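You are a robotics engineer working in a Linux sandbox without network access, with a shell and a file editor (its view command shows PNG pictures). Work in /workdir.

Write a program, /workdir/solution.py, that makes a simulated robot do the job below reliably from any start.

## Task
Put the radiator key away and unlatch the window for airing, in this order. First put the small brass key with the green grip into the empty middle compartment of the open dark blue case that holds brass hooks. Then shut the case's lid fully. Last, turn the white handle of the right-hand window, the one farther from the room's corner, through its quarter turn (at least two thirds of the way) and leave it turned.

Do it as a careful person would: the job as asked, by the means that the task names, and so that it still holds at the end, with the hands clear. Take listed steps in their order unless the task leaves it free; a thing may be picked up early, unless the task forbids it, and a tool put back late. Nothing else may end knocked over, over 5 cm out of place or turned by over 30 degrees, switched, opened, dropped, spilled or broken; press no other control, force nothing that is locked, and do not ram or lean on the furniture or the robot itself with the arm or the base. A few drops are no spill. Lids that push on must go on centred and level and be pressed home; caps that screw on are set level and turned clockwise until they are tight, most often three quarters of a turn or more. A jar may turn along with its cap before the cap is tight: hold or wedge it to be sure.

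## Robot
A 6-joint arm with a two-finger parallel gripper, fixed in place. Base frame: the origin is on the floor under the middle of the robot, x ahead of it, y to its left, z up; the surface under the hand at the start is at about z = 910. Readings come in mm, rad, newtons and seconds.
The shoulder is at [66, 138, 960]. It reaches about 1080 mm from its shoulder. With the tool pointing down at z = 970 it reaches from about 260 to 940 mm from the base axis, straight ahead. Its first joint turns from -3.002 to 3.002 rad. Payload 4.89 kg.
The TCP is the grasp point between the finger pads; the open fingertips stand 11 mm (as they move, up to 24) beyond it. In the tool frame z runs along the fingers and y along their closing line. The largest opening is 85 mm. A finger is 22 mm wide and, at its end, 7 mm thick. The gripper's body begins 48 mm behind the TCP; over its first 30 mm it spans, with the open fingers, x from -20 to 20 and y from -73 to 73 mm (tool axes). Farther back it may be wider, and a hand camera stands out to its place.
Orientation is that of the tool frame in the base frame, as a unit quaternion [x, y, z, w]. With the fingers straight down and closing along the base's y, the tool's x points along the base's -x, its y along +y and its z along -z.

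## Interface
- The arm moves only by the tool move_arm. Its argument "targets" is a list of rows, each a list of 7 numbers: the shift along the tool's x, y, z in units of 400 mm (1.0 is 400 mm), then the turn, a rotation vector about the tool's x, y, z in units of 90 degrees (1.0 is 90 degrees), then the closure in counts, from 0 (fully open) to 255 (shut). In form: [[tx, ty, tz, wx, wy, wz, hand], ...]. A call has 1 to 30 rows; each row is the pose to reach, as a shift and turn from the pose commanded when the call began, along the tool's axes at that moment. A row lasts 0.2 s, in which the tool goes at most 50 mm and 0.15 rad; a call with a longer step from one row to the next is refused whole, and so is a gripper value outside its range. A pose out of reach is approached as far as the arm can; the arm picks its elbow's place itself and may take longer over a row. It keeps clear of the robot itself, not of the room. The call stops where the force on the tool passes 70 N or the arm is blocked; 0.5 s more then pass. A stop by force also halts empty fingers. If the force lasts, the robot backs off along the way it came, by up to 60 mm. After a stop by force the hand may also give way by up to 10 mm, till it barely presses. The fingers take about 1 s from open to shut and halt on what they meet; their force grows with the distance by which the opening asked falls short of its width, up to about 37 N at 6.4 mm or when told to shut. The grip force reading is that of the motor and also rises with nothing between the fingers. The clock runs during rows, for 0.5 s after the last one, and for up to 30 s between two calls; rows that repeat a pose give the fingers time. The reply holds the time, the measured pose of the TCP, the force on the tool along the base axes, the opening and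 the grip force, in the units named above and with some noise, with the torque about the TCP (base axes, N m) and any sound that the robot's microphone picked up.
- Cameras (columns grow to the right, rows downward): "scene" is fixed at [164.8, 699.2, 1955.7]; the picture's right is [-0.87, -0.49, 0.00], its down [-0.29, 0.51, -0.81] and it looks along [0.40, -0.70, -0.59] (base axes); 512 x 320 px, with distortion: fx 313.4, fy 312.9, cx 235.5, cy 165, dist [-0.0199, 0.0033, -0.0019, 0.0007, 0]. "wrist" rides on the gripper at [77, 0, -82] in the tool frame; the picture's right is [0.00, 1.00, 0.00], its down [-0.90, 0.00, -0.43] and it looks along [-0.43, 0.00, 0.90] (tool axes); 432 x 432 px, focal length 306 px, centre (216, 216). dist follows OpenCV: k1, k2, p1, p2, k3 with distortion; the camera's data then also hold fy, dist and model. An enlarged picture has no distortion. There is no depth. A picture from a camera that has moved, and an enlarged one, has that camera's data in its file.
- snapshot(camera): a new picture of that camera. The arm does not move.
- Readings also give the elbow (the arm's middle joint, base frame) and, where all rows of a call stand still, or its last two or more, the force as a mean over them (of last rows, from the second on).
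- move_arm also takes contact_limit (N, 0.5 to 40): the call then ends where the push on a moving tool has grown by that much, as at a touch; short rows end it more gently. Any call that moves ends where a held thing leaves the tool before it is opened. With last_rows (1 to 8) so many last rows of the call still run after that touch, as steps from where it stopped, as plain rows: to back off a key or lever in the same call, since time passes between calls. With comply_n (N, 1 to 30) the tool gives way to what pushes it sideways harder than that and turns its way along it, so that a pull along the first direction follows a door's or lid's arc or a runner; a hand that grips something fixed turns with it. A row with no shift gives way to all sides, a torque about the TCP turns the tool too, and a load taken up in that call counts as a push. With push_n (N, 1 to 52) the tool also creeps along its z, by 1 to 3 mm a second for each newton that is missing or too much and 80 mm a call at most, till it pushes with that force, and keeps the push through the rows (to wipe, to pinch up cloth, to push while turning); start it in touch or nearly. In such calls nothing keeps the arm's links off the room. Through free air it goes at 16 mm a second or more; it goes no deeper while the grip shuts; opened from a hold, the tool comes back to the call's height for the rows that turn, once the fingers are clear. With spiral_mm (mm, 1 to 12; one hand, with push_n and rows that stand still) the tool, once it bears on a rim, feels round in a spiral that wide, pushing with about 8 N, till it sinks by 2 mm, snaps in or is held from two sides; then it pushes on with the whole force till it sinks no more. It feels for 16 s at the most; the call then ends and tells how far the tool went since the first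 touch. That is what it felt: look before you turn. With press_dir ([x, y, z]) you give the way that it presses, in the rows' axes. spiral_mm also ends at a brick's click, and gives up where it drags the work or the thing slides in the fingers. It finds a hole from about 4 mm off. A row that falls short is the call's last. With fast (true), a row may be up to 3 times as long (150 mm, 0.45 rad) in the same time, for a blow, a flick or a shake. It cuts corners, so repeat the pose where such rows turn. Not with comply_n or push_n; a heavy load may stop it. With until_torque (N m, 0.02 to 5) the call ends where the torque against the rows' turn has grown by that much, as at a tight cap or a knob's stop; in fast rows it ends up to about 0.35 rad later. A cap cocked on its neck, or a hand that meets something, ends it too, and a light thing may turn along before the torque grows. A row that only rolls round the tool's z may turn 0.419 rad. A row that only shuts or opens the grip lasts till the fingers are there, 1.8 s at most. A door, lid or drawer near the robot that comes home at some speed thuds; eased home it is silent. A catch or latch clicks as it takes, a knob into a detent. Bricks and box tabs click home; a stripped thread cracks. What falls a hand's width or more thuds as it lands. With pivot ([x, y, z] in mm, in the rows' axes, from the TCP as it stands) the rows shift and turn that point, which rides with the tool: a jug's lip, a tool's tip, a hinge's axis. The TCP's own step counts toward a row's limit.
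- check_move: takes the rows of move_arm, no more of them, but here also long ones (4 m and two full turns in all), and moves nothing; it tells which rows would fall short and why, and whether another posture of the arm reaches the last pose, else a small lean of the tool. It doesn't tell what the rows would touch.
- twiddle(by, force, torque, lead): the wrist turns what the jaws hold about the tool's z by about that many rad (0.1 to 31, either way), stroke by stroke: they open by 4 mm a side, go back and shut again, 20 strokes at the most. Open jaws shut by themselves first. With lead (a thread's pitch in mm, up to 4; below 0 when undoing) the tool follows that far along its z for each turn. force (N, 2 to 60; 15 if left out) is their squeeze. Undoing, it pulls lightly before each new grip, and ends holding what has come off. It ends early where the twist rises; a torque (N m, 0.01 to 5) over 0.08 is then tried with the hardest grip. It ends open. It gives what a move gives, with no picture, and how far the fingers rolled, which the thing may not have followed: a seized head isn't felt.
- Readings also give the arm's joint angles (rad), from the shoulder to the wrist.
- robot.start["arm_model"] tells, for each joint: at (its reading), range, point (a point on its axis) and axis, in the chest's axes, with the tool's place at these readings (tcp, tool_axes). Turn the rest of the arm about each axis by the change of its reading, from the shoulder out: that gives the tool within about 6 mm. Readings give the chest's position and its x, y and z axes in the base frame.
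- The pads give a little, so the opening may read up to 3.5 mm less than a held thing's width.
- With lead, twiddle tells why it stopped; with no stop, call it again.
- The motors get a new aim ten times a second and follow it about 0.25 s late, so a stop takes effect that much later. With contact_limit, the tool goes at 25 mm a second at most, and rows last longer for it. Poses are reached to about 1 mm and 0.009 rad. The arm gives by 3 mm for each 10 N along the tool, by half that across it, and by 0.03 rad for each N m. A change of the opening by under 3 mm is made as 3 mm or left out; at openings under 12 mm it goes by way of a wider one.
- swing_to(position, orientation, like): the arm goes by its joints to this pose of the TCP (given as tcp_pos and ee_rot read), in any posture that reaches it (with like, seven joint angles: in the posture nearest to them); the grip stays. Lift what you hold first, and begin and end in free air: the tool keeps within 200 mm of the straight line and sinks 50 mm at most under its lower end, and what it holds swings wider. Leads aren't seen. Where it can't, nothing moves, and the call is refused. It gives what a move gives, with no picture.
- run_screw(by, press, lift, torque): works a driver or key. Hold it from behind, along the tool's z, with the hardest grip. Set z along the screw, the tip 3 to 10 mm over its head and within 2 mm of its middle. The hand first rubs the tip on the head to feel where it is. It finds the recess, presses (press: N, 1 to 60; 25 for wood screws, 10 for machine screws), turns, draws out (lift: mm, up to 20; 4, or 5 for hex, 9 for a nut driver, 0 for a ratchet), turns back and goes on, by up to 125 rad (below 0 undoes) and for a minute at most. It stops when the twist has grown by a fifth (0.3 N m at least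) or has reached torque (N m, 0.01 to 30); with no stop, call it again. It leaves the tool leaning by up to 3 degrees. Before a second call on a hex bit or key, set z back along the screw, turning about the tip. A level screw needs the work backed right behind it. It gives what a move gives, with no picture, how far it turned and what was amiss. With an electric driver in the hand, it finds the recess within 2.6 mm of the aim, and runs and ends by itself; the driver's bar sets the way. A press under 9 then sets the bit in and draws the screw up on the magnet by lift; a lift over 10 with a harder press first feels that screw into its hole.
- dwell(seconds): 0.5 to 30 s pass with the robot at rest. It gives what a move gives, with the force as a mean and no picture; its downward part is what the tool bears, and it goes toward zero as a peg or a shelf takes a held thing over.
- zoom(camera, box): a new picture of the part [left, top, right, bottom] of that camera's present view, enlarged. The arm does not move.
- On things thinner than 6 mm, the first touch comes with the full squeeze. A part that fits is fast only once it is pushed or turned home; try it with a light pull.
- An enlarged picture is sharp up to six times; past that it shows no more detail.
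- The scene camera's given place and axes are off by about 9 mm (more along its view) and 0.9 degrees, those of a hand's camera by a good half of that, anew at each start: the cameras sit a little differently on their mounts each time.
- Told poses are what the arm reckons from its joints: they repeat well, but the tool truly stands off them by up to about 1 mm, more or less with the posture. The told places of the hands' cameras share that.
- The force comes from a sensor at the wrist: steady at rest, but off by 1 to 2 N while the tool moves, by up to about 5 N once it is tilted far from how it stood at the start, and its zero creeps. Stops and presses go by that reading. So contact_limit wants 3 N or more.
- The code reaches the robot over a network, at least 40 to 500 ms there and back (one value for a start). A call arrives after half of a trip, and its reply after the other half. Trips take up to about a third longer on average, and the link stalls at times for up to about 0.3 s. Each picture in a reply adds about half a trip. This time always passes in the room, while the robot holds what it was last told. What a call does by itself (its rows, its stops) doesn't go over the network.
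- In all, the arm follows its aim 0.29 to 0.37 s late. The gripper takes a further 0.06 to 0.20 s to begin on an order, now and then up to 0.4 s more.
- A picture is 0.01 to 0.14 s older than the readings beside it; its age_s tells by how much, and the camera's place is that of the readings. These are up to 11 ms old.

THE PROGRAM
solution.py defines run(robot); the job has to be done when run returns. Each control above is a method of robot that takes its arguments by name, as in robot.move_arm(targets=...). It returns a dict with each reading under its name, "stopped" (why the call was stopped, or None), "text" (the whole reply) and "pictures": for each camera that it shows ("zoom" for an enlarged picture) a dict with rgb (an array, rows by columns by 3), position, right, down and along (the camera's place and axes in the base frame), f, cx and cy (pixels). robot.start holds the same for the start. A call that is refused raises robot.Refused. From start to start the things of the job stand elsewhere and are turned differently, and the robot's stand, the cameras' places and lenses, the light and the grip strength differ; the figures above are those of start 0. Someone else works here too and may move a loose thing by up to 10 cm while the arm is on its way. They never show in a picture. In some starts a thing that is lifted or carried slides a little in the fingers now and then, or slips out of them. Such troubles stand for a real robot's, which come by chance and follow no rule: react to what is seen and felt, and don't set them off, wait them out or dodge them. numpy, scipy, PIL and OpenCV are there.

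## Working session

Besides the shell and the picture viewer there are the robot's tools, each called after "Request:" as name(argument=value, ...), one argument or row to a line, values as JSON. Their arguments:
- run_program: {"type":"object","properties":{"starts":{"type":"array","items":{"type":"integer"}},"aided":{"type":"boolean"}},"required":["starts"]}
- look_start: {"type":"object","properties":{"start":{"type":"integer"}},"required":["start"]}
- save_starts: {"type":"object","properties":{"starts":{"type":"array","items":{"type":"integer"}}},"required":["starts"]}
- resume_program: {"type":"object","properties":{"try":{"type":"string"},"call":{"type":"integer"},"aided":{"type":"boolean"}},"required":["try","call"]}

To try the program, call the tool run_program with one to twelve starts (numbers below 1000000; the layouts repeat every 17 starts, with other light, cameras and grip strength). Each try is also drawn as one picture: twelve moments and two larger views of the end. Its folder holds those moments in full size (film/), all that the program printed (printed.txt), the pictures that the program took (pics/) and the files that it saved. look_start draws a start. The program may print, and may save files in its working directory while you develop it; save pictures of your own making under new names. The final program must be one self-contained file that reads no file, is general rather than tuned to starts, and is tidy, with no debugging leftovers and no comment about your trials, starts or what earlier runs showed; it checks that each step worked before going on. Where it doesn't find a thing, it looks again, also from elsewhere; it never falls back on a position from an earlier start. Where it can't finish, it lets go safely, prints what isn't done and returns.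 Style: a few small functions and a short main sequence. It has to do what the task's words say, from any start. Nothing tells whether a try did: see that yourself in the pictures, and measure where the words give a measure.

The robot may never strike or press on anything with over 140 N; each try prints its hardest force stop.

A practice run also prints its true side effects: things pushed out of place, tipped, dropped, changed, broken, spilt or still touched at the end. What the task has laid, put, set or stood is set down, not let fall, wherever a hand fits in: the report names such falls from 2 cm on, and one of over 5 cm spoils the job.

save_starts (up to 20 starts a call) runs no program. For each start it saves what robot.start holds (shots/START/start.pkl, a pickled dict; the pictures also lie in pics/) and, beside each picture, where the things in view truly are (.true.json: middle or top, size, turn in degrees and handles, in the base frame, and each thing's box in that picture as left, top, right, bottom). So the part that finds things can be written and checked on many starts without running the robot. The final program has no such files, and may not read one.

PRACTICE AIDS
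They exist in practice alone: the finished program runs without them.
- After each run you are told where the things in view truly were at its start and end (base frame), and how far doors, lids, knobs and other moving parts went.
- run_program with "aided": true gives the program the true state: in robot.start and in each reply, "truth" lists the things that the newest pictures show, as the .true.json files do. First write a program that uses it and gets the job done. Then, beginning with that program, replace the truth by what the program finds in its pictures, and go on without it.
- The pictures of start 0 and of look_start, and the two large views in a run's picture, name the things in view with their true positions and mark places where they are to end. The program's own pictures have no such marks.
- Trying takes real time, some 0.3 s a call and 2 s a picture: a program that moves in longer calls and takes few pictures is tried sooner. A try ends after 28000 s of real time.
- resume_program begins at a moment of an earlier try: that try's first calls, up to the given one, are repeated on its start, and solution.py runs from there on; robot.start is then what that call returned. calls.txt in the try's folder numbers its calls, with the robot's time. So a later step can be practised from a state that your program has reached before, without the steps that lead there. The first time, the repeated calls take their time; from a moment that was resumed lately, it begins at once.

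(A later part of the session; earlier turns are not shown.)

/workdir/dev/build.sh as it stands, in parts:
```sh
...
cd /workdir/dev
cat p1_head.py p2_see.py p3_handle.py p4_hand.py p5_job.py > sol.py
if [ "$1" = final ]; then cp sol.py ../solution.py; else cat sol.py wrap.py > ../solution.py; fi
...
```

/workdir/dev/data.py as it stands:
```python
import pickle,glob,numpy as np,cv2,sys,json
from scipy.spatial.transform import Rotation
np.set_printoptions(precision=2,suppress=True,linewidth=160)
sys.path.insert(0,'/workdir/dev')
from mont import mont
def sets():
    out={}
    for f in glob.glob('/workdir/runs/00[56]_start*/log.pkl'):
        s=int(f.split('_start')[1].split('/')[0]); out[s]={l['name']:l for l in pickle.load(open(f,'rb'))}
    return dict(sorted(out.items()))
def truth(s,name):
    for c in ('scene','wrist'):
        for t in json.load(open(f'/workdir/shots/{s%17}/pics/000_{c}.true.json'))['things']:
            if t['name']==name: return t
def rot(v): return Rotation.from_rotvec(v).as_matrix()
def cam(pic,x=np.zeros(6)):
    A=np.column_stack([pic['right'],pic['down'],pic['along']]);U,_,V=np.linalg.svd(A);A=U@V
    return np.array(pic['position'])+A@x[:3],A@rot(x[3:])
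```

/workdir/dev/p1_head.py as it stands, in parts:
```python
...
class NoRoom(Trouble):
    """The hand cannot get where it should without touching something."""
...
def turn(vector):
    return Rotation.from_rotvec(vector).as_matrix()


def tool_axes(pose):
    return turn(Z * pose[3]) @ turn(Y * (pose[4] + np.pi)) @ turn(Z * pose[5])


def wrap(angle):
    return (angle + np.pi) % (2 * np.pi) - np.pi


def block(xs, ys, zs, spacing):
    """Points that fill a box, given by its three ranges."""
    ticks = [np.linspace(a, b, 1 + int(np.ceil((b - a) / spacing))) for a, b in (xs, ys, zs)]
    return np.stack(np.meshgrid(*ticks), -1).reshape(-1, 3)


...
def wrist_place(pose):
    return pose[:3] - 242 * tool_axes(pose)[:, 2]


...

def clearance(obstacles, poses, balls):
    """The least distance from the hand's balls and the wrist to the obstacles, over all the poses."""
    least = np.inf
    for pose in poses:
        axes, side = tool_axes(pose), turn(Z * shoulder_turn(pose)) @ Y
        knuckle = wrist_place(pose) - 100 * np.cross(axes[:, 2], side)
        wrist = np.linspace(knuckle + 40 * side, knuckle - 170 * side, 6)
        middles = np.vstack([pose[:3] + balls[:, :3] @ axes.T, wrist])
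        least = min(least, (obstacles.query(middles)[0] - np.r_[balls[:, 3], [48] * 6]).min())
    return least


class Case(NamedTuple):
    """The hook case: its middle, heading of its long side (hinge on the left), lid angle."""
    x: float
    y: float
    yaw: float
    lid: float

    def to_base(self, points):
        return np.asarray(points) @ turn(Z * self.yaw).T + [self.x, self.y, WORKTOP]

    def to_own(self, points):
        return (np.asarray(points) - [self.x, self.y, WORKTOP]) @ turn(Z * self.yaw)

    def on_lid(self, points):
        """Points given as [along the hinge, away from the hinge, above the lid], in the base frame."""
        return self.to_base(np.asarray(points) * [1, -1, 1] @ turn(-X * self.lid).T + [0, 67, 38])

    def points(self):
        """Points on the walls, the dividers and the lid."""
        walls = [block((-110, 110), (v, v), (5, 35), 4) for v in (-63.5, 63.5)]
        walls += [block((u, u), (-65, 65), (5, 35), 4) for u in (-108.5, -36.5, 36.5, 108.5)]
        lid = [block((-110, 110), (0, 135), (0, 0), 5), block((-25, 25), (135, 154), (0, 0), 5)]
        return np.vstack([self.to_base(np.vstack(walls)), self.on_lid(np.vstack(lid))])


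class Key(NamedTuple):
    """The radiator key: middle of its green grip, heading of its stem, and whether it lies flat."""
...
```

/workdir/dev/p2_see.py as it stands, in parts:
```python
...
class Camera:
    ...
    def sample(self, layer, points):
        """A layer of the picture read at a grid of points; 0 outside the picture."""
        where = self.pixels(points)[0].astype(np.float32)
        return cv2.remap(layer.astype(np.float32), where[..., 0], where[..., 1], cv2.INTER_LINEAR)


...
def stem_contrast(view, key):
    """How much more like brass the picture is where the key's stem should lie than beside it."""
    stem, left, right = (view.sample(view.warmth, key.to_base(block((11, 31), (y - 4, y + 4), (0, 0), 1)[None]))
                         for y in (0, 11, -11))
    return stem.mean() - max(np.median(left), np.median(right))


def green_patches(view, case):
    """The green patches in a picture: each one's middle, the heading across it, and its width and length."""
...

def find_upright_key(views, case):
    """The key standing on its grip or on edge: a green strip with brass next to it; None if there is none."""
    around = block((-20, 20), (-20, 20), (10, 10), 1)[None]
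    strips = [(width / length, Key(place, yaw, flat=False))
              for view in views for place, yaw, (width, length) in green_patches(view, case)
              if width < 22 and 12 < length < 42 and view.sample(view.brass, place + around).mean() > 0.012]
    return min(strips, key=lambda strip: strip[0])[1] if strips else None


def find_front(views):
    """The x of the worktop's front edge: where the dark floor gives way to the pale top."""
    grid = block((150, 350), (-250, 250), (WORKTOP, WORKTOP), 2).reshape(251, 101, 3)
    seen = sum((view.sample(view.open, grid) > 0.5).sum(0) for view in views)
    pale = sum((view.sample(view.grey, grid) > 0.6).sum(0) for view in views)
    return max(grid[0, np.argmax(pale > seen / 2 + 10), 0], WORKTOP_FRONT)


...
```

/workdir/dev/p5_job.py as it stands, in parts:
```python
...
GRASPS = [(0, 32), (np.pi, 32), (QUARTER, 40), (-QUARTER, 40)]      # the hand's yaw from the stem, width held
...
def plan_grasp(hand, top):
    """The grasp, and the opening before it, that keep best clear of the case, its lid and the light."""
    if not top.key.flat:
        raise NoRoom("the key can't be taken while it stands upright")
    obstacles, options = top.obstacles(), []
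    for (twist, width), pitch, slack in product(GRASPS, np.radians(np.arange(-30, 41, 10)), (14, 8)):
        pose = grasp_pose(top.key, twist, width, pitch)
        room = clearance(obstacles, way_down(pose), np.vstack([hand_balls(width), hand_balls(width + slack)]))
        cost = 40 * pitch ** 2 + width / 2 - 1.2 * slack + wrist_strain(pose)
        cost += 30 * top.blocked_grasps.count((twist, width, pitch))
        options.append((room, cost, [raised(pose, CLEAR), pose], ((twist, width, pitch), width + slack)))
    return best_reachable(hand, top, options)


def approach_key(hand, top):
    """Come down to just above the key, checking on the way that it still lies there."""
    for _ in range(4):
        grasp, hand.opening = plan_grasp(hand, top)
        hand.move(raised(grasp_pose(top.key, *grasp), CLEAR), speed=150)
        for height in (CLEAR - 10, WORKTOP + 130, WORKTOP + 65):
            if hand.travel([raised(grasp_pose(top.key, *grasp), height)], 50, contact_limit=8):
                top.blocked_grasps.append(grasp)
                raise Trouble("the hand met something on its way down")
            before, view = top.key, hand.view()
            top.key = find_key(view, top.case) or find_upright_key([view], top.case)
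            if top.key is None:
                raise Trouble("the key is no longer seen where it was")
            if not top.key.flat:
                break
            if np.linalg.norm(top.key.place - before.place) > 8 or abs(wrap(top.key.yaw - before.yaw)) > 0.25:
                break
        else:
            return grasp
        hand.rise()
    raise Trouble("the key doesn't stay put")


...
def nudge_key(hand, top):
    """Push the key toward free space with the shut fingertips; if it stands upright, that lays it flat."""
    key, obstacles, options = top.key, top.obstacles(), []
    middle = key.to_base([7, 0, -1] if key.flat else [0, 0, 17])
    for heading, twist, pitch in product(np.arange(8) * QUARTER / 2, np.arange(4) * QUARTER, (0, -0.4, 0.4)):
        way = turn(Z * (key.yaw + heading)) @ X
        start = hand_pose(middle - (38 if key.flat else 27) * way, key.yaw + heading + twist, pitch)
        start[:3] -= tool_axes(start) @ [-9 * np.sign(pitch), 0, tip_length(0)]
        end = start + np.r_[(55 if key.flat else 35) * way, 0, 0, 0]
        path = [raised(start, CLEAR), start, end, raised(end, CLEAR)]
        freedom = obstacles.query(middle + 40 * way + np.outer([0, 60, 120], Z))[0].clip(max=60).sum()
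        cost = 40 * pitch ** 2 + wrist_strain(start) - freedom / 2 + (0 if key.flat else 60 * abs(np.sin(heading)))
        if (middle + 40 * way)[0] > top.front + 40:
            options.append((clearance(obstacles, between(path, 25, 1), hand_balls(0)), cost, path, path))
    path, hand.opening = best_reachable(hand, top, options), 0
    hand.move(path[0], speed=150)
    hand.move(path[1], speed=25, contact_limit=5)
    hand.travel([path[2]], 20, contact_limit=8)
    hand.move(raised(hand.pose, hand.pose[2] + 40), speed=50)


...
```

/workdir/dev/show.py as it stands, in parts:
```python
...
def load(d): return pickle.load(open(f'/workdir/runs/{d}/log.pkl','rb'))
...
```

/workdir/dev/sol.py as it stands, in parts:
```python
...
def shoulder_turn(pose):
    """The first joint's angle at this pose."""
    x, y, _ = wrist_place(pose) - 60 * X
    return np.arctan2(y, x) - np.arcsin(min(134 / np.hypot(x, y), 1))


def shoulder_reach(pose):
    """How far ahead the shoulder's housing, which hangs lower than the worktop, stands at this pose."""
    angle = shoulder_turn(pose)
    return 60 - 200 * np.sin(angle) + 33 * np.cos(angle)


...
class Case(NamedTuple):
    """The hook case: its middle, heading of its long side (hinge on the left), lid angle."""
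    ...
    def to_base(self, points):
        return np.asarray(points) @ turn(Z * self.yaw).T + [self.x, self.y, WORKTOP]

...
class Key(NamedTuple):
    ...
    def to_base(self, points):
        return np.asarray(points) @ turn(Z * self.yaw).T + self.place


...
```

View /workdir/runs/021_start4010/film.png

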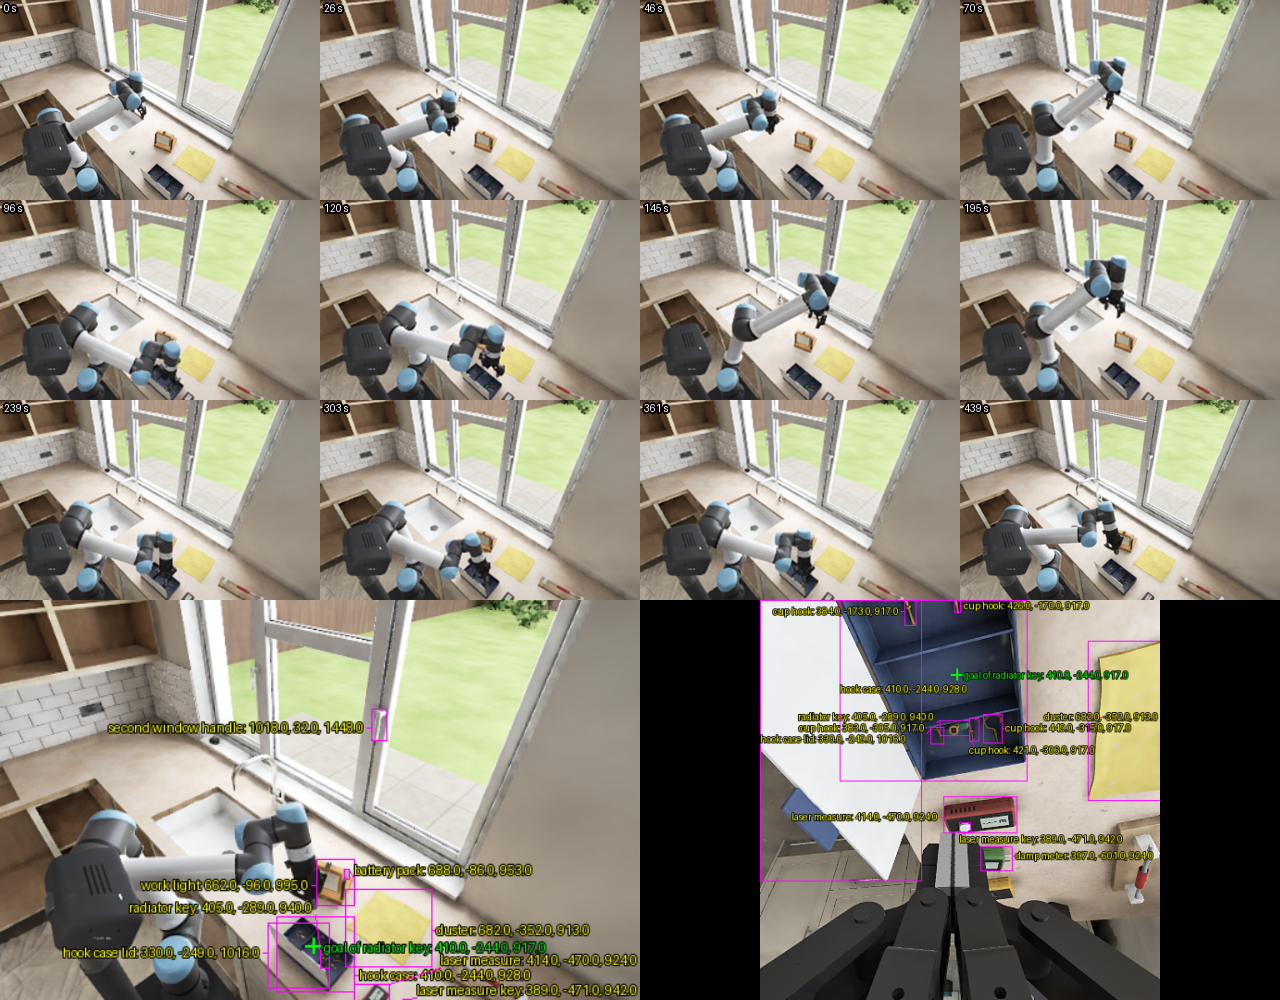

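```bash
cd /workdir/dev; python3 show.py 021_start4014 2>&1 | cut -c1-200 | grep -v "check_move\|PIC\|survey\|find_light\|find_front\|case_match" | sed -n 22,150p
```

```text
22  43.2 [473.8, 102.7, 934.9] g 31.9  key:[480, 94, 915],-55,t0 case:[380, -26, 928],-174,t0 lid:100.0 handle:0.0
      = plan_release [313.67 -36.76 938.33   0.11   0.     0.  ]
24  47.8 [474.6, 103.8, 1154.9] g 31.9  key:[480, 95, 1135],-55,t1 case:[380, -26, 928],-174,t0 lid:100.0 handle:0.0
25  54.1 [314.5, -37.9, 976.0] g 31.9  key:[325, -36, 956],6,t0 case:[380, -26, 928],-174,t0 lid:100.0 handle:0.0
26  55.8 [314.5, -37.9, 976.0] g 52.1  key:[305, -40, 924],11,t18 case:[380, -26, 928],-174,t0 lid:100.0 handle:0.0
27  58.1 [313.9, -37.3, 1154.7] g 52.1  
28  60.6 [500.2, 100.3, 1250.2] g 52.1  
      = white_level [181.42 175.   167.44]
      = calibrate [-3.53 -3.13 -0.46  2.64  7.75]
      = fit_case (378.90 -28.04 -3.03 1.74)
      = find_key ([291.6  -45.22 919.  ] 0.00 1.00)
38 watch_case 82.7 [378.2, -18.1, 1199.0] g 85.1  
      = fit_case (379.33 -27.90 -3.03 1.72)
      = plan_grasp ((0.00 32.00 -0.17) 40.00)
41 pick_key/approach_key 87.9 [254.3, -44.7, 1154.6] g 40.7  key:[310, -47, 923],10,t15 case:[389, -35, 928],-171,t0 lid:100.0 handle:0.0
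42 pick_key/approach_key 89.4 [256.3, -44.8, 1145.4] g 40.3  
      = find_key ([302.98 -50.77 919.  ] 0.26 1.00)
44 pick_key/approach_key/rise 91.1 [254.5, -45.4, 1154.9] g 40.7  
46 nudge_key 97.6 [277.2, 75.0, 1154.8] g 0.0  
47 nudge_key 104.5 [290.8, 21.9, 1021.9] g 0.0  
48 nudge_key 109.0 [299.5, -11.1, 946.5] g 0.0 stopped in row 18: the force on the tool changed by as much as was ask key:[310, -48, 923],9,t15 case:[389, -35, 928],-171,t0 lid:100.0 handle:0.0
49 back_off 112.5 [276.3, 74.7, 1154.5] g 0.0  
      = fit_case (388.06 -37.55 -2.99 1.74)
      = find_key ([298.14 -52.73 919.  ] 0.08 1.00)
59 watch_case 136.5 [386.8, -27.5, 1199.8] g 84.7  
      = fit_case (387.73 -36.80 -2.99 1.73)
      = plan_grasp ((0.00 32.00 0.00) 46.00)
62 pick_key/approach_key 141.1 [298.0, -52.9, 1155.4] g 46.0  
63 pick_key/approach_key 142.6 [298.2, -53.0, 1145.2] g 46.0  
      = find_key ([300.93 -50.63 919.  ] 0.27 1.00)
65 pick_key/approach_key 148.3 [300.4, -50.2, 1040.0] g 46.0  
      = find_key ([302.26 -50.37 919.  ] 0.30 1.00)
67 pick_key/approach_key 152.3 [302.4, -50.2, 974.9] g 46.0  
      = find_key ([304.86 -50.43 919.  ] 0.27 1.00)
69 pick_key/touch 156.0 [304.9, -50.6, 941.9] g 46.0 stopped in row 13: the force on the tool changed by as much as was ask 
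70 pick_key 157.3 [305.1, -50.8, 945.1] g 46.0  
71 pick_key/grip 159.2 [306.1, -52.2, 950.1] g 18.2  [1.5, -5.5, 13.2] key:[311, -44, 923],15,t17 case:[389, -35, 928],-172,t0 lid:100.0 handle:0.0
72 touch 160.4 [306.3, -52.8, 952.3] g 0.0 stopped in row 2: the force on the tool changed by as much as was aske [0.3, -0.5, 7.7] key:[309, -39, 922],15,t10 case:[388, -34, 928],-172,t0 lid:100.0 han
73 grip 162.6 [306.3, -52.8, 953.2] g 8.0  key:[310, -41, 924],16,t4 case:[388, -34, 928],-172,t0 lid:100.1 handle:0.0
74 back_off 165.8 [305.7, -51.6, 1151.5] g 8.0  key:[309, -42, 922],16,t11 case:[388, -34, 928],-172,t0 lid:100.1 handle:0.0
      = fit_case (387.39 -36.43 -3.00 1.74)
      = find_key ([297.43 -46.97 919.  ] 0.16 1.00)
84 watch_case 189.0 [386.2, -25.9, 1199.2] g 84.7  
      = fit_case (388.20 -35.47 -3.00 1.72)
      = plan_grasp ((0.00 32.00 0.00) 46.00)
87 pick_key/approach_key 193.4 [297.2, -47.2, 1155.3] g 46.0  
88 pick_key/approach_key 194.9 [297.2, -47.1, 1145.3] g 46.0  
      = find_key ([300.01 -45.92 919.  ] 0.30 1.00)
90 pick_key/approach_key 200.6 [299.6, -45.6, 1040.0] g 46.0  
      = find_key ([301.19 -45.72 919.  ] 0.32 1.00)
92 pick_key/approach_key 204.6 [301.1, -45.3, 975.1] g 46.0  
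      = find_key ([304.21 -45.29 919.  ] 0.31 1.00)
94 pick_key/touch 208.2 [305.3, -45.8, 941.8] g 46.0 stopped in row 13: the force on the tool changed by as much as was ask 
95 pick_key 209.5 [303.7, -45.4, 945.0] g 46.0  
96 pick_key/grip 211.4 [304.7, -47.1, 950.1] g 18.2  [1.5, -5.5, 13.6] key:[309, -39, 923],18,t17 case:[388, -33, 928],-172,t0 lid:100.1 handle:0.0
97 touch 212.6 [304.5, -47.2, 949.0] g 0.0 stopped in row 2: the force on the tool changed by as much as was aske key:[309, -36, 919],21,t0 case:[388, -33, 928],-172,t0 lid:100.1 handle:0.0
98 grip 214.1 [304.5, -47.4, 949.4] g 8.0  
99 back_off 217.4 [304.7, -46.7, 1155.5] g 8.0  
      = fit_case (386.98 -35.14 -3.00 1.75)
      = find_key ([298.86 -42.37 919.  ] 0.40 1.00)
109 watch_case 239.7 [385.6, -26.0, 1199.3] g 84.7  
      = fit_case (387.78 -34.41 -2.99 1.74)
      = plan_grasp ((0.00 32.00 0.70) 46.00)
112 pick_key/approach_key 244.9 [475.8, 32.0, 1155.1] g 46.0  
113 pick_key/approach_key 246.6 [468.2, 28.9, 1145.2] g 46.0  
      = find_key ([299.57 -41.66 919.  ] 0.37 1.00)
115 pick_key/approach_key 253.5 [388.4, -7.2, 1039.6] g 46.0  
      = find_key ([298.75 -41.05 919.  ] 0.40 1.00)
117 pick_key/approach_key 258.4 [335.8, -26.0, 975.3] g 46.0  
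      = find_key ([299.32 -40.54 919.  ] 0.36 1.00)
119 pick_key/touch 262.4 [312.6, -35.7, 943.9] g 46.0 stopped in row 15: the force on the tool changed by as much as was ask 
120 pick_key 263.7 [315.5, -34.3, 946.0] g 46.0  
121 pick_key/grip 265.6 [316.1, -34.5, 947.7] g 5.3  [-0.6, 0.6, 18.4] key:[308, -37, 919],20,t0 case:[388, -33, 928],-172,t0 lid:100.1 handle:0.0
122 touch 266.9 [316.9, -34.1, 949.0] g 0.0 stopped in row 3: the force on the tool changed by as much as was aske [-2.0, -1.9, 7.0] 
123 grip 269.2 [317.0, -34.1, 949.2] g 8.0  key:[308, -37, 919],20,t0 case:[388, -33, 928],-172,t0 lid:100.2 handle:0.0
124 back_off 273.1 [478.6, 28.0, 1153.7] g 8.0  
      = fit_case (387.36 -35.60 -3.00 1.73)
      = find_key ([298.15 -42.58 919.  ] 0.35 1.00)
134 watch_case 296.0 [385.9, -26.4, 1200.7] g 85.1  
      = fit_case (387.29 -35.43 -3.00 1.72)
      = plan_grasp ((0.00 32.00 0.52) 46.00)
137 pick_key/approach_key 300.5 [421.1, 2.7, 1154.4] g 46.0  
138 pick_key/approach_key 302.0 [415.8, 1.0, 1144.7] g 46.0  
      = find_key ([298.07 -42.04 919.  ] 0.38 1.00)
140 pick_key/approach_key 308.3 [358.2, -18.2, 1040.0] g 46.0  
      = find_key ([297.63 -41.82 919.  ] 0.37 1.00)
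142 pick_key/approach_key 312.8 [322.7, -31.8, 975.2] g 46.0  
      = find_key ([297.8  -41.45 919.  ] 0.36 1.00)
144 pick_key/touch 316.6 [307.1, -39.0, 944.4] g 46.0 stopped in row 13: the force on the tool changed by as much as was ask 
145 pick_key 317.9 [307.6, -36.9, 946.9] g 46.0  
146 pick_key/grip 319.6 [307.6, -36.9, 947.0] g 31.9  key:[308, -36, 919],20,t0 case:[388, -33, 928],-172,t0 lid:100.2 handle:0.0
      = plan_release [379.72 -28.41 941.65   0.14   0.35   0.  ]
148 carry_key 322.9 [387.1, -26.6, 994.9] g 0.0 stopped in row 6: the held thing left the tool; the commanded pose is  key:[391, -15, 920],-94,t177 case:[388, -33, 928],-172,t0 lid:100.2 handle:0.0
149 back_off 325.8 [450.9, -14.8, 1155.5] g 0.0  key:[390, -18, 919],-96,t176 case:[388, -33, 928],-172,t0 lid:100.2 handle:0.0
      = fit_case (386.87 -35.20 -3.00 1.74)
      = find_key ([392.02  -8.41 919.  ] -1.66 1.00)
159 watch_case 348.3 [386.1, -25.3, 1199.8] g 84.7  
      = fit_case (386.94 -35.18 -3.00 1.73)
      = plan_grasp ((1.57 40.00 0.17) 54.00)
162 pick_key/approach_key 353.7 [428.3, -23.2, 1154.8] g 54.0  
163 pick_key/approach_key 355.2 [426.0, -22.9, 1145.7] g 54.0  
      = find_key ([391.98  -7.54 919.  ] -1.68 1.00)
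165 pick_key/approach_key 361.0 [408.1, -21.3, 1039.3] g 54.0  
      = find_key ([391.94  -7.47 919.  ] -1.68 1.00)
167 pick_key/approach_key 365.1 [396.1, -19.8, 975.5] g 54.0  key:[383, -54, 919],-94,t176 case:[388, -33, 928],-172,t0 lid:100.2 handle:0.0
      = find_key ([385.25 -44.35 919.  ] -1.63 1.00)
169 pick_key/approach_key/rise 368.0 [428.4, -22.7, 1154.8] g 54.0  
170 watch_case 371.3 [384.8, -24.3, 1199.8] g 54.0  
      = fit_case (387.04 -35.27 -3.00 1.73)
      = find_key ([384.7  -45.19 919.  ] -1.61 1.00)
172 watch_case 373.6 [386.5, -25.9, 1199.7] g 54.0  
      = fit_case (387.27 -35.21 -3.00 1.73)
174 grip 376.6 [386.6, -25.9, 1200.4] g 0.0  
176 shut_lid 380.1 [403.2, -152.4, 1154.7] g 0.0  
177 shut_lid 391.9 [381.3, 6.8, 999.3] g 0.0  key:[383, -54, 919],-94,t176 case:[388, -33, 928],-172,t0 lid:12.1 handle:0.0
178 shut_lid 393.6 [381.5, 9.2, 984.4] g 0.0  key:[383, -54, 919],-94,t176 case:[388, -33, 928],-172,t0 lid:4.6 handle:0.0
179 touch 398.7 [380.7, 8.8, 975.2] g 0.0 stopped in row 22: the force on the tool changed by as much as was ask key:[383, -54, 919],-94,t176 case:[388, -33, 928],-172,t0 lid:-0.0 handle:0.0
180 rise 401.0 [381.2, 9.3, 1155.1] g 0.0  
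181 grip 403.9 [381.3, 9.2, 1155.1] g 85.1  
183 find_handle 406.5 [519.6, 49.6, 1309.0] g 85.1  
184 find_handle 410.0 [650.0, -31.4, 1440.3] g 85.1  
186 find_handle 412.6 [649.7, 171.3, 1440.1] g 85.1  
      = match_handle (0.86 [1004.  128. 1474.])
188 find_handle/handle_views 423.4 [859.8, 180.0, 1472.8] g 85.1  
190 find_handle/handle_views 426.1 [859.9, 74.9, 1473.2] g 85.1  
      = match_handle (0.87 [1008.  130. 1474.])
192 swing_handle 430.9 [961.2, 130.0, 1419.0] g 44.8  
193 swing_handle 433.8 [997.5, 129.9, 1418.6] g 44.8  
194 swing_handle/grip 435.7 [997.6, 128.4, 1418.5] g 16.0  key:[383, -54, 919],-94,t176 case:[388, -33, 928],-172,t0 lid:-0.0 handle:-0.0
```

```bash
cd /workdir/dev; python3 show.py 021_start4014 2>&1 | cut -c1-200 | grep "find_front" | head -3; python3 - <<'E'
import pickle,numpy as np,sol
L=pickle.load(open('/workdir/runs/021_start4014/log.pkl','rb'))
n=0
for e in L:
    if e['call']=='val': continue
    n+=1
    r=e['r']
    if 38<=n<=46 and 'tcp_pos' in r: print(n,e['where'],r['tcp_pos'],r.get('force'),[k for k in r if 'joint' in k],r.get('joint angles'),r.get('elbow'), r.get('sound'))
p=np.array([254.3,-44.7,1154.6,0,-0.17,0]);print(sol.shoulder_turn(p),sol.shoulder_reach(p))
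print(sol.Case(380,-26,np.radians(-174),1.74).to_base(sol.BODY)[:,0].min())
E
```

```text
      = find_front 274.00
      = find_front 274.00
      = find_front 276.00
38 stow_key/watch_case [378.2, -18.1, 1199.0] [0.4, -0.4, -0.3] ['joint angles', "joints allow a turn about the tool's z of"] [-0.492, -0.463, 0.0, 1.773, 1.311, 1.567, -0.607] [-103.9, 96.0, 1340.1] None
41 stow_key/pick_key/approach_key [254.3, -44.7, 1154.6] [0.5, -0.2, 0.0] ['joint angles', "joints allow a turn about the tool's z of"] [-1.307, -0.997, 0.0, 2.04, 1.094, 1.396, -1.297] [-26.1, 345.9, 1190.9] None
42 stow_key/pick_key/approach_key [256.3, -44.8, 1145.4] [0.1, -0.5, -0.3] ['joint angles', "joints allow a turn about the tool's z of"] [-1.26, -0.991, 0.0, 2.07, 1.133, 1.408, -1.258] [-42.2, 341.1, 1192.0] None
44 stow_key/pick_key/approach_key/rise [254.5, -45.4, 1154.9] [0.1, -0.3, -0.6] ['joint angles', "joints allow a turn about the tool's z of"] [-1.293, -0.986, 0.0, 2.039, 1.098, 1.401, -1.292] [-30.0, 342.9, 1195.1] None
46 stow_key/nudge_key [277.2, 75.0, 1154.8] [-0.7, -0.6, 0.3] ['joint angles', "joints allow a turn about the tool's z of"] [0.161, -0.679, 0.0, 2.039, 1.403, 1.974, 1.466] [-204.0, -36.1, 1291.0] None
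-1.2788131701668495 261.0340970031154
263.80824139709244
```

```bash
cd /workdir/dev; python3 - <<'E'
s=open('p1_head.py').read()
a=s.index('def clearance'); b=s.index('class Case')
s=s[:a]+'''def clearance(obstacles, poses, balls):
    """The least distance from the hand's balls, the wrist and the shoulder to the obstacles, over all the poses."""
    least, radii = np.inf, np.r_[balls[:, 3], [48] * 6, [12] * 5]
    for pose in poses:
        axes, (ahead, side, _) = tool_axes(pose), turn(Z * shoulder_turn(pose)).T
        knuckle = wrist_place(pose) - 100 * np.cross(axes[:, 2], side)
        wrist = np.linspace(knuckle + 40 * side, knuckle - 170 * side, 6)
        shoulder = [60, 0, 940] + 190 * side + np.linspace(-45 * ahead, 45 * ahead, 5)
        middles = np.vstack([pose[:3] + balls[:, :3] @ axes.T, wrist, shoulder])
        least = min(least, (obstacles.query(middles)[0] - radii).min())
    return least


'''+s[b:]
open('p1_head.py','w').write(s)

s=open('p2_see.py').read()
a=s.index('def find_upright_key'); b=s.index('def find_front')
s=s[:a]+'''def find_tilted_key(views, case):
    """The key standing or leaning: a green strip with brass next to it; None if there is none."""
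    around = block((-20, 20), (-20, 20), (10, 10), 1)[None]
    strips = [(width / length, view, [Key(place, yaw + twist, flat=False) for twist in (0, np.pi)])
              for view in views for place, yaw, (width, length) in green_patches(view, case)
              if width < 22 and 12 < length < 42 and view.sample(view.brass, place + around).mean() > 0.012]
    if not strips:
        return None
    _, view, keys = min(strips, key=lambda strip: strip[0])
    return max(keys, key=lambda key: stem_contrast(view, key))


'''+s[b:]
open('p2_see.py','w').write(s)

s=open('p5_job.py').read()
s=s.replace('find_upright_key','find_tilted_key')
s=s.replace('''    if not top.key.flat:
        raise NoRoom("the key can't be taken while it stands upright")
    obstacles, options = top.obstacles(), []
    for (twist, width), pitch, slack in product(GRASPS, np.radians(np.arange(-30, 41, 10)), (14, 8)):
''','''    obstacles, options = top.obstacles(), []
    if not top.key.flat and obstacles.query(top.key.place)[0] > 36:
        raise NoRoom("the key can't be taken while it stands upright")
    grasps = GRASPS if top.key.flat else GRASPS[:2]
    for (twist, width), pitch, slack in product(grasps, np.radians(np.arange(-30, 41, 10)), (14, 8)):
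''')
s=s.replace('''        grasp, hand.opening = plan_grasp(hand, top)
''','''        (grasp, hand.opening), seemed_flat = plan_grasp(hand, top), top.key.flat
''')
s=s.replace('''            if not top.key.flat:
                break
            if np.linalg.norm(top.key.place - before.place) > 8 or abs(wrap(top.key.yaw - before.yaw)) > 0.25:
                break
''','''            moved = np.linalg.norm(top.key.place - before.place) > 8 or abs(wrap(top.key.yaw - before.yaw)) > 0.25
            if moved or (seemed_flat and not top.key.flat):
                break
''')
s=s.replace('''        if (middle + 40 * way)[0] > top.front + 40:
''','''        track = middle + np.outer([0, 15, 30, 45], way)
        distances = obstacles.query(track)[0].clip(max=25)
        if track[-1, 0] > top.front + 35 and distances.min() > distances[0] - 3:
''')
open('p5_job.py','w').write(s)
E
sed -i 's/find_upright_key/find_tilted_key/' wrap.py t2*.py
./build.sh; cat stage.py >> ../solution.py; echo '_STAGE={3:"upright",15:(-56,20,0),2:(55,5,0),7:(-52,10,0),10:(50,0,0),4:"edge"}' >> ../solution.py; python3 -c "
for s in range(4020,4040): print(s,s%17,end='; ')"
```

```text
923 sol.py
4020 8; 4021 9; 4022 10; 4023 11; 4024 12; 4025 13; 4026 14; 4027 15; 4028 16; 4029 0; 4030 1; 4031 2; 4032 3; 4033 4; 4034 5; 4035 6; 4036 7; 4037 8; 4038 9; 4039 10; 
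```

Request:
run_program(
  starts=[4010,4014,4015,4036,4022,4033],
  aided=true,
)

```text
start 4010: the program ran to its end; ended at 198 s after 90 calls; force stops 0; side effects: none; picture: runs/022_start4010/film.png
truly, at the start (base frame, mm): radiator key middle [417.0, 17.0, 915.0], turned 107.0 degrees; hook case middle [406.0, -301.0, 928.0], turned 92.0 degrees; hook case lid middle [326.0, -304.0, 1016.0], turned to 100.0 degrees (shut 0.0, open 115.0); second window handle middle [1018.0, 32.0, 1448.0], turned to 0.0 degrees (shut 0.0, open 90.0); work light switch middle [611.0, -114.0, 1084.0], turned to -7.0 degrees (shut -7.0, open 7.0); work light middle [662.0, -96.0, 995.0], turned -70.0 degrees; battery pack middle [688.0, -86.0, 953.0], turned -70.0 degrees
truly, at the end (base frame, mm): hook case middle [406.0, -301.0, 928.0], turned 92.0 degrees; hook case lid middle [408.0, -301.0, 949.0], turned to -0.0 degrees (shut 0.0, open 115.0); second window handle middle [1019.0, 1.0, 1471.0], turned to 89.3 degrees (shut 0.0, open 90.0); second window middle [1066.0, -192.0, 1459.0], turned to 0.1 degrees (shut 0.0, open 55.0)
truly, parts that move: hook case lid turns from 0 (shut) to 115 (open) degrees: 100 at the start, -0 to 100.7 on the way, -0 at the end; second window handle turns from 0 (shut) to 90 (open) degrees: 0 at the start, 0 to 89.3 on the way, 89.3 at the end; work light switch turns from -7 (shut) to 7 (open) degrees: -7 at the start, -7 to -7 on the way, -7 at the end; laser measure key slides from 0 (shut) to 4 (open) mm: -0 at the start, -0 to -0 on the way, -0 at the end; damp meter switch turns from -7 (shut) to 7 (open) degrees: -7 at the start, -7 to -7 on the way, -7 at the end; cable finder switch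 turns from -7 (shut) to 7 (open) degrees: -7 at the start, -7 to -7 on the way, -7 at the end; left window unit door turns from 0 (shut) to 100 (open) degrees: 0 at the start, 0 to 0 on the way, 0 at the end; second window turns from 0 (shut) to 55 (open) degrees: 0 at the start, 0 to 0.1 on the way, 0.1 at the end
stage (-56, 20, 0)
Done: the key is in the case, the lid is shut and the handle is turned.

start 4014: the program ran to its end; ended at 353 s after 168 calls; force stops 0; side effects: none; picture: runs/022_start4014/film.png
truly, at the start (base frame, mm): radiator key middle [480.0, 95.0, 915.0], turned -56.0 degrees; hook case middle [380.0, -26.0, 928.0], turned -174.0 degrees; hook case lid middle [389.0, -105.0, 1016.0], turned to 100.0 degrees (shut 0.0, open 115.0); second window handle middle [1018.0, 132.0, 1448.0], turned to 0.0 degrees (shut 0.0, open 90.0); work light switch middle [611.0, -14.0, 1084.0], turned to -7.0 degrees (shut -7.0, open 7.0); work light middle [662.0, 4.0, 995.0], turned -70.0 degrees; cup hook middle [447.0, 15.0, 917.0], turned -171.0 degrees; battery pack middle [688.0, 14.0, 953.0], turned -70.0 degrees; cup hook middle [450.0, -17.0, 917.0], turned -173.0 degrees; cup hook middle [455.0, -52.0, 917.0], turned -176.0 degrees
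truly, at the end (base frame, mm): radiator key middle [329.0, -35.0, 937.0], turned 22.0 degrees; hook case middle [380.0, -26.0, 928.0], turned -174.0 degrees; hook case lid middle [389.0, -105.0, 1016.0], turned to 100.0 degrees (shut 0.0, open 115.0); second window handle middle [1018.0, 132.0, 1448.0], turned to 0.0 degrees (shut 0.0, open 90.0); cup hook middle [311.0, -55.0, 917.0], turned -173.0 degrees; cup hook middle [306.0, -14.0, 917.0], turned -174.0 degrees; cup hook middle [450.0, -17.0, 917.0], turned -173.0 degrees; cup hook middle [455.0, -52.0, 917.0], turned -176.0 degrees; cup hook middle [447.0, 15.0, 917.0], turned -171.0 degrees; work light switch middle [611.0, -14.0, 1084.0], turned to -7.0 degrees (shut -7.0, open 7.0); work light middle [662.0, 4.0, 995.0], turned -70.0 degrees; laser measure key middle [314.0, -371.0, 942.0], slid to -0.0 (shut 0.0, open 4.0); laser measure middle [339.0, -370.0, 924.0], turned 2.0 degrees; battery pack middle [688.0, 14.0, 953.0], turned -70.0 degrees
truly, parts that move: hook case lid turns from 0 (shut) to 115 (open) degrees: 100 at the start, 100 to 100 on the way, 100 at the end; second window handle turns from 0 (shut) to 90 (open) degrees: 0 at the start, 0 to 0 on the way, 0 at the end; work light switch turns from -7 (shut) to 7 (open) degrees: -7 at the start, -7 to -7 on the way, -7 at the end; left window unit door turns from 0 (shut) to 100 (open) degrees: 0 at the start, 0 to 0 on the way, 0 at the end; laser measure key slides from 0 (shut) to 4 (open) mm: -0 at the start, -0 to -0 on the way, -0 at the end
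stage (55, 5, 0)
Trouble: the key is no longer seen where it was
Trouble: the key is no longer seen where it was
Trouble: the key is no longer seen where it was
Trouble: the key is no longer seen where it was
Trouble: the key is no longer seen where it was
Trouble: the key is no longer seen where it was
Not done: put the key into the case; shut the lid; turn the window handle

start 4015: the program crashed; ended at 24 s after 15 calls; force stops 0; side effects: none; picture: runs/022_start4015/film.png
truly, at the start (base frame, mm): radiator key middle [535.0, 217.0, 915.0], turned 177.0 degrees; hook case middle [378.0, -49.0, 928.0], turned -172.0 degrees; hook case lid middle [389.0, -128.0, 1016.0], turned to 100.0 degrees (shut 0.0, open 115.0); second window handle middle [1018.0, 132.0, 1448.0], turned to 0.0 degrees (shut 0.0, open 90.0); work light switch middle [611.0, -14.0, 1084.0], turned to -7.0 degrees (shut -7.0, open 7.0); work light middle [662.0, 4.0, 995.0], turned -70.0 degrees; battery pack middle [688.0, 14.0, 953.0], turned -70.0 degrees; cup hook middle [444.0, -6.0, 917.0], turned -170.0 degrees; cup hook middle [448.0, -38.0, 917.0], turned -172.0 degrees; cup hook middle [453.0, -73.0, 917.0], turned -175.0 degrees
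truly, at the end (base frame, mm): radiator key middle [535.0, 217.0, 915.0], turned 177.0 degrees; hook case middle [378.0, -49.0, 928.0], turned -172.0 degrees; hook case lid middle [389.0, -128.0, 1016.0], turned to 100.0 degrees (shut 0.0, open 115.0); second window handle middle [1018.0, 132.0, 1448.0], turned to 0.0 degrees (shut 0.0, open 90.0); cup hook middle [444.0, -6.0, 917.0], turned -170.0 degrees; cup hook middle [448.0, -38.0, 917.0], turned -172.0 degrees; work light switch middle [611.0, -14.0, 1084.0], turned to -7.0 degrees (shut -7.0, open 7.0); work light middle [662.0, 4.0, 995.0], turned -70.0 degrees
truly, parts that move: hook case lid turns from 0 (shut) to 115 (open) degrees: 100 at the start, 100 to 100 on the way, 100 at the end; second window handle turns from 0 (shut) to 90 (open) degrees: 0 at the start, 0 to 0 on the way, 0 at the end; work light switch turns from -7 (shut) to 7 (open) degrees: -7 at the start, -7 to -7 on the way, -7 at the end
stage upright
room -70.17471410529271
Traceback (most recent call last):
  File "solution.py", line 960, in run
    try: _run(spy)
         ~~~~^^^^^
  File "solution.py", line 986, in _run
    held = pick_key(hand, top); plan_grasp = real
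  File "solution.py", line 690, in pick_key
    twist, width, pitch = approach_key(hand, top)
                          ~~~~~~~~~~~~^^^^^^^^^^^
  File "solution.py", line 670, in approach_key
    hand.move(raised(grasp_pose(top.key, *grasp), CLEAR), speed=150)
    ~~~~~~~~~^^^^^^^^^^^^^^^^^^^^^^^^^^^^^^^^^^^^^^^^^^^^^^^^^^^^^^^
  File "solution.py", line 520, in move
    raise Trouble(stopped or "a pose was out of reach")
<run_path>.Trouble: a pose was out of reach

start 4036: the program ran to its end; ended at 265 s after 107 calls; force stops 0; side effects: none; picture: runs/022_start4036/film.png
truly, at the start (base frame, mm): radiator key middle [496.0, 9.0, 915.0], turned -17.0 degrees; hook case middle [375.0, -136.0, 928.0], turned 18.0 degrees; hook case lid middle [350.0, -60.0, 1016.0], turned to 100.0 degrees (shut 0.0, open 115.0); second window handle middle [1018.0, 32.0, 1448.0], turned to 0.0 degrees (shut 0.0, open 90.0); work light switch middle [611.0, -114.0, 1084.0], turned to -7.0 degrees (shut -7.0, open 7.0); work light middle [662.0, -96.0, 995.0], turned -70.0 degrees; cup hook middle [436.0, -93.0, 917.0], turned 19.0 degrees; battery pack middle [688.0, -86.0, 953.0], turned -70.0 degrees; cup hook middle [450.0, -131.0, 917.0], turned 16.0 degrees
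truly, at the end (base frame, mm): hook case middle [376.0, -136.0, 928.0], turned 19.0 degrees; hook case lid middle [377.0, -138.0, 949.0], turned to -0.0 degrees (shut 0.0, open 115.0); second window handle middle [1018.0, 1.0, 1471.0], turned to 89.6 degrees (shut 0.0, open 90.0); second window middle [1066.0, -192.0, 1459.0], turned to 0.0 degrees (shut 0.0, open 55.0)
truly, parts that move: hook case lid turns from 0 (shut) to 115 (open) degrees: 100 at the start, -0 to 100.1 on the way, -0 at the end; second window handle turns from 0 (shut) to 90 (open) degrees: 0 at the start, 0 to 89.6 on the way, 89.6 at the end; work light switch turns from -7 (shut) to 7 (open) degrees: -7 at the start, -7 to -7 on the way, -7 at the end; left window unit door turns from 0 (shut) to 100 (open) degrees: 0 at the start, 0 to 0 on the way, 0 at the end; second window turns from 0 (shut) to 55 (open) degrees: 0 at the start, 0 to 0 on the way, 0 at the end
stage (-52, 10, 0)
Trouble: there is no room for the hand
Done: the key is in the case, the lid is shut and the handle is turned.

start 4022: the program ran to its end; ended at 334 s after 148 calls; force stops 0; side effects: none; picture: runs/022_start4022/film.png
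truly, at the start (base frame, mm): radiator key middle [388.0, -63.0, 915.0], turned -171.0 degrees; hook case middle [340.0, -216.0, 928.0], turned -89.0 degrees; hook case lid middle [420.0, -215.0, 1016.0], turned to 100.0 degrees (shut 0.0, open 115.0); second window handle middle [1018.0, 32.0, 1448.0], turned to 0.0 degrees (shut 0.0, open 90.0); work light switch middle [611.0, -114.0, 1084.0], turned to -7.0 degrees (shut -7.0, open 7.0); work light middle [662.0, -96.0, 995.0], turned -70.0 degrees; battery pack middle [688.0, -86.0, 953.0], turned -70.0 degrees; cup hook middle [373.0, -144.0, 917.0], turned -92.0 degrees
truly, at the end (base frame, mm): radiator key middle [316.0, -262.0, 927.0], turned -174.0 degrees; hook case middle [340.0, -216.0, 928.0], turned -89.0 degrees; hook case lid middle [420.0, -215.0, 1016.0], turned to 100.0 degrees (shut 0.0, open 115.0); second window handle middle [1018.0, 32.0, 1448.0], turned to 0.0 degrees (shut 0.0, open 90.0); cup hook middle [321.0, -289.0, 917.0], turned -92.0 degrees; cup hook middle [338.0, -145.0, 917.0], turned -89.0 degrees; cup hook middle [362.0, -288.0, 917.0], turned -89.0 degrees; cup hook middle [306.0, -146.0, 917.0], turned -87.0 degrees; cup hook middle [373.0, -144.0, 917.0], turned -92.0 degrees; laser measure key middle [345.0, -516.0, 942.0], slid to -0.0 (shut 0.0, open 4.0); work light middle [662.0, -96.0, 995.0], turned -70.0 degrees; laser measure middle [370.0, -515.0, 924.0], turned 2.0 degrees
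truly, parts that move: hook case lid turns from 0 (shut) to 115 (open) degrees: 100 at the start, 100 to 100 on the way, 100 at the end; second window handle turns from 0 (shut) to 90 (open) degrees: 0 at the start, 0 to 0 on the way, 0 at the end; work light switch turns from -7 (shut) to 7 (open) degrees: -7 at the start, -7 to -7 on the way, -7 at the end; laser measure key slides from 0 (shut) to 4 (open) mm: -0 at the start, -0 to -0 on the way, -0 at the end; left window unit door turns from 0 (shut) to 100 (open) degrees: 0 at the start, 0 to 0 on the way, 0 at the end; sink tap turns from 0 (shut) to 60 (open) degrees: 0 at the start, 0 to 0 on the way, 0 at the end
stage (50, 0, 0)
Trouble: there is no room for the hand
Trouble: there is no room for the hand
Trouble: there is no room for the hand
Trouble: there is no room for the hand
Trouble: there is no room for the hand
Trouble: there is no room for the hand
Not done: put the key into the case; shut the lid; turn the window handle

start 4033: the program crashed; ended at 31 s after 17 calls; force stops 0; side effects: none; picture: runs/022_start4033/film.png
truly, at the start (base frame, mm): radiator key middle [545.0, 173.0, 915.0], turned -58.0 degrees; hook case middle [364.0, 223.0, 928.0], turned -98.0 degrees; hook case lid middle [444.0, 213.0, 1016.0], turned to 100.3 degrees (shut 0.0, open 115.0); second window handle middle [1018.0, 132.0, 1448.0], turned to 0.0 degrees (shut 0.0, open 90.0); work light switch middle [611.0, -14.0, 1084.0], turned to -7.0 degrees (shut -7.0, open 7.0); work light middle [662.0, 4.0, 995.0], turned -70.0 degrees; battery pack middle [688.0, 14.0, 953.0], turned -70.0 degrees; cup hook middle [368.0, 148.0, 917.0], turned -98.0 degrees; cup hook middle [406.0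, 288.0, 917.0], turned -101.0 degrees; laser measure middle [370.0, -260.0, 924.0], turned 2.0 degrees
truly, at the end (base frame, mm): radiator key middle [545.0, 173.0, 915.0], turned -58.0 degrees; hook case middle [364.0, 223.0, 928.0], turned -98.0 degrees; hook case lid middle [444.0, 213.0, 1016.0], turned to 100.3 degrees (shut 0.0, open 115.0); second window handle middle [1018.0, 132.0, 1448.0], turned to 0.0 degrees (shut 0.0, open 90.0); sink tap middle [835.0, 474.0, 992.0], turned to 0.0 degrees (shut 0.0, open 60.0); battery pack middle [688.0, 14.0, 953.0], turned -70.0 degrees; work light middle [662.0, 4.0, 995.0], turned -70.0 degrees
truly, parts that move: hook case lid turns from 0 (shut) to 115 (open) degrees: 100.3 at the start, 100.3 to 100.3 on the way, 100.3 at the end; second window handle turns from 0 (shut) to 90 (open) degrees: 0 at the start, 0 to 0 on the way, 0 at the end; work light switch turns from -7 (shut) to 7 (open) degrees: -7 at the start, -7 to -7 on the way, -7 at the end; sink tap turns from 0 (shut) to 60 (open) degrees: 0 at the start, 0 to 0 on the way, 0 at the end
stage edge
room -134.77110505550135
Traceback (most recent call last):
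  File "solution.py", line 960, in run
    try: _run(spy)
         ~~~~^^^^^
  File "solution.py", line 986, in _run
    held = pick_key(hand, top); plan_grasp = real
  File "solution.py", line 690, in pick_key
    twist, width, pitch = approach_key(hand, top)
                          ~~~~~~~~~~~~^^^^^^^^^^^
  File "solution.py", line 670, in approach_key
    hand.move(raised(grasp_pose(top.key, *grasp), CLEAR), speed=150)
    ~~~~~~~~~^^^^^^^^^^^^^^^^^^^^^^^^^^^^^^^^^^^^^^^^^^^^^^^^^^^^^^^
  File "solution.py", line 520, in move
    raise Trouble(stopped or "a pose was out of reach")
<run_path>.Trouble: a pose was out of reach
```

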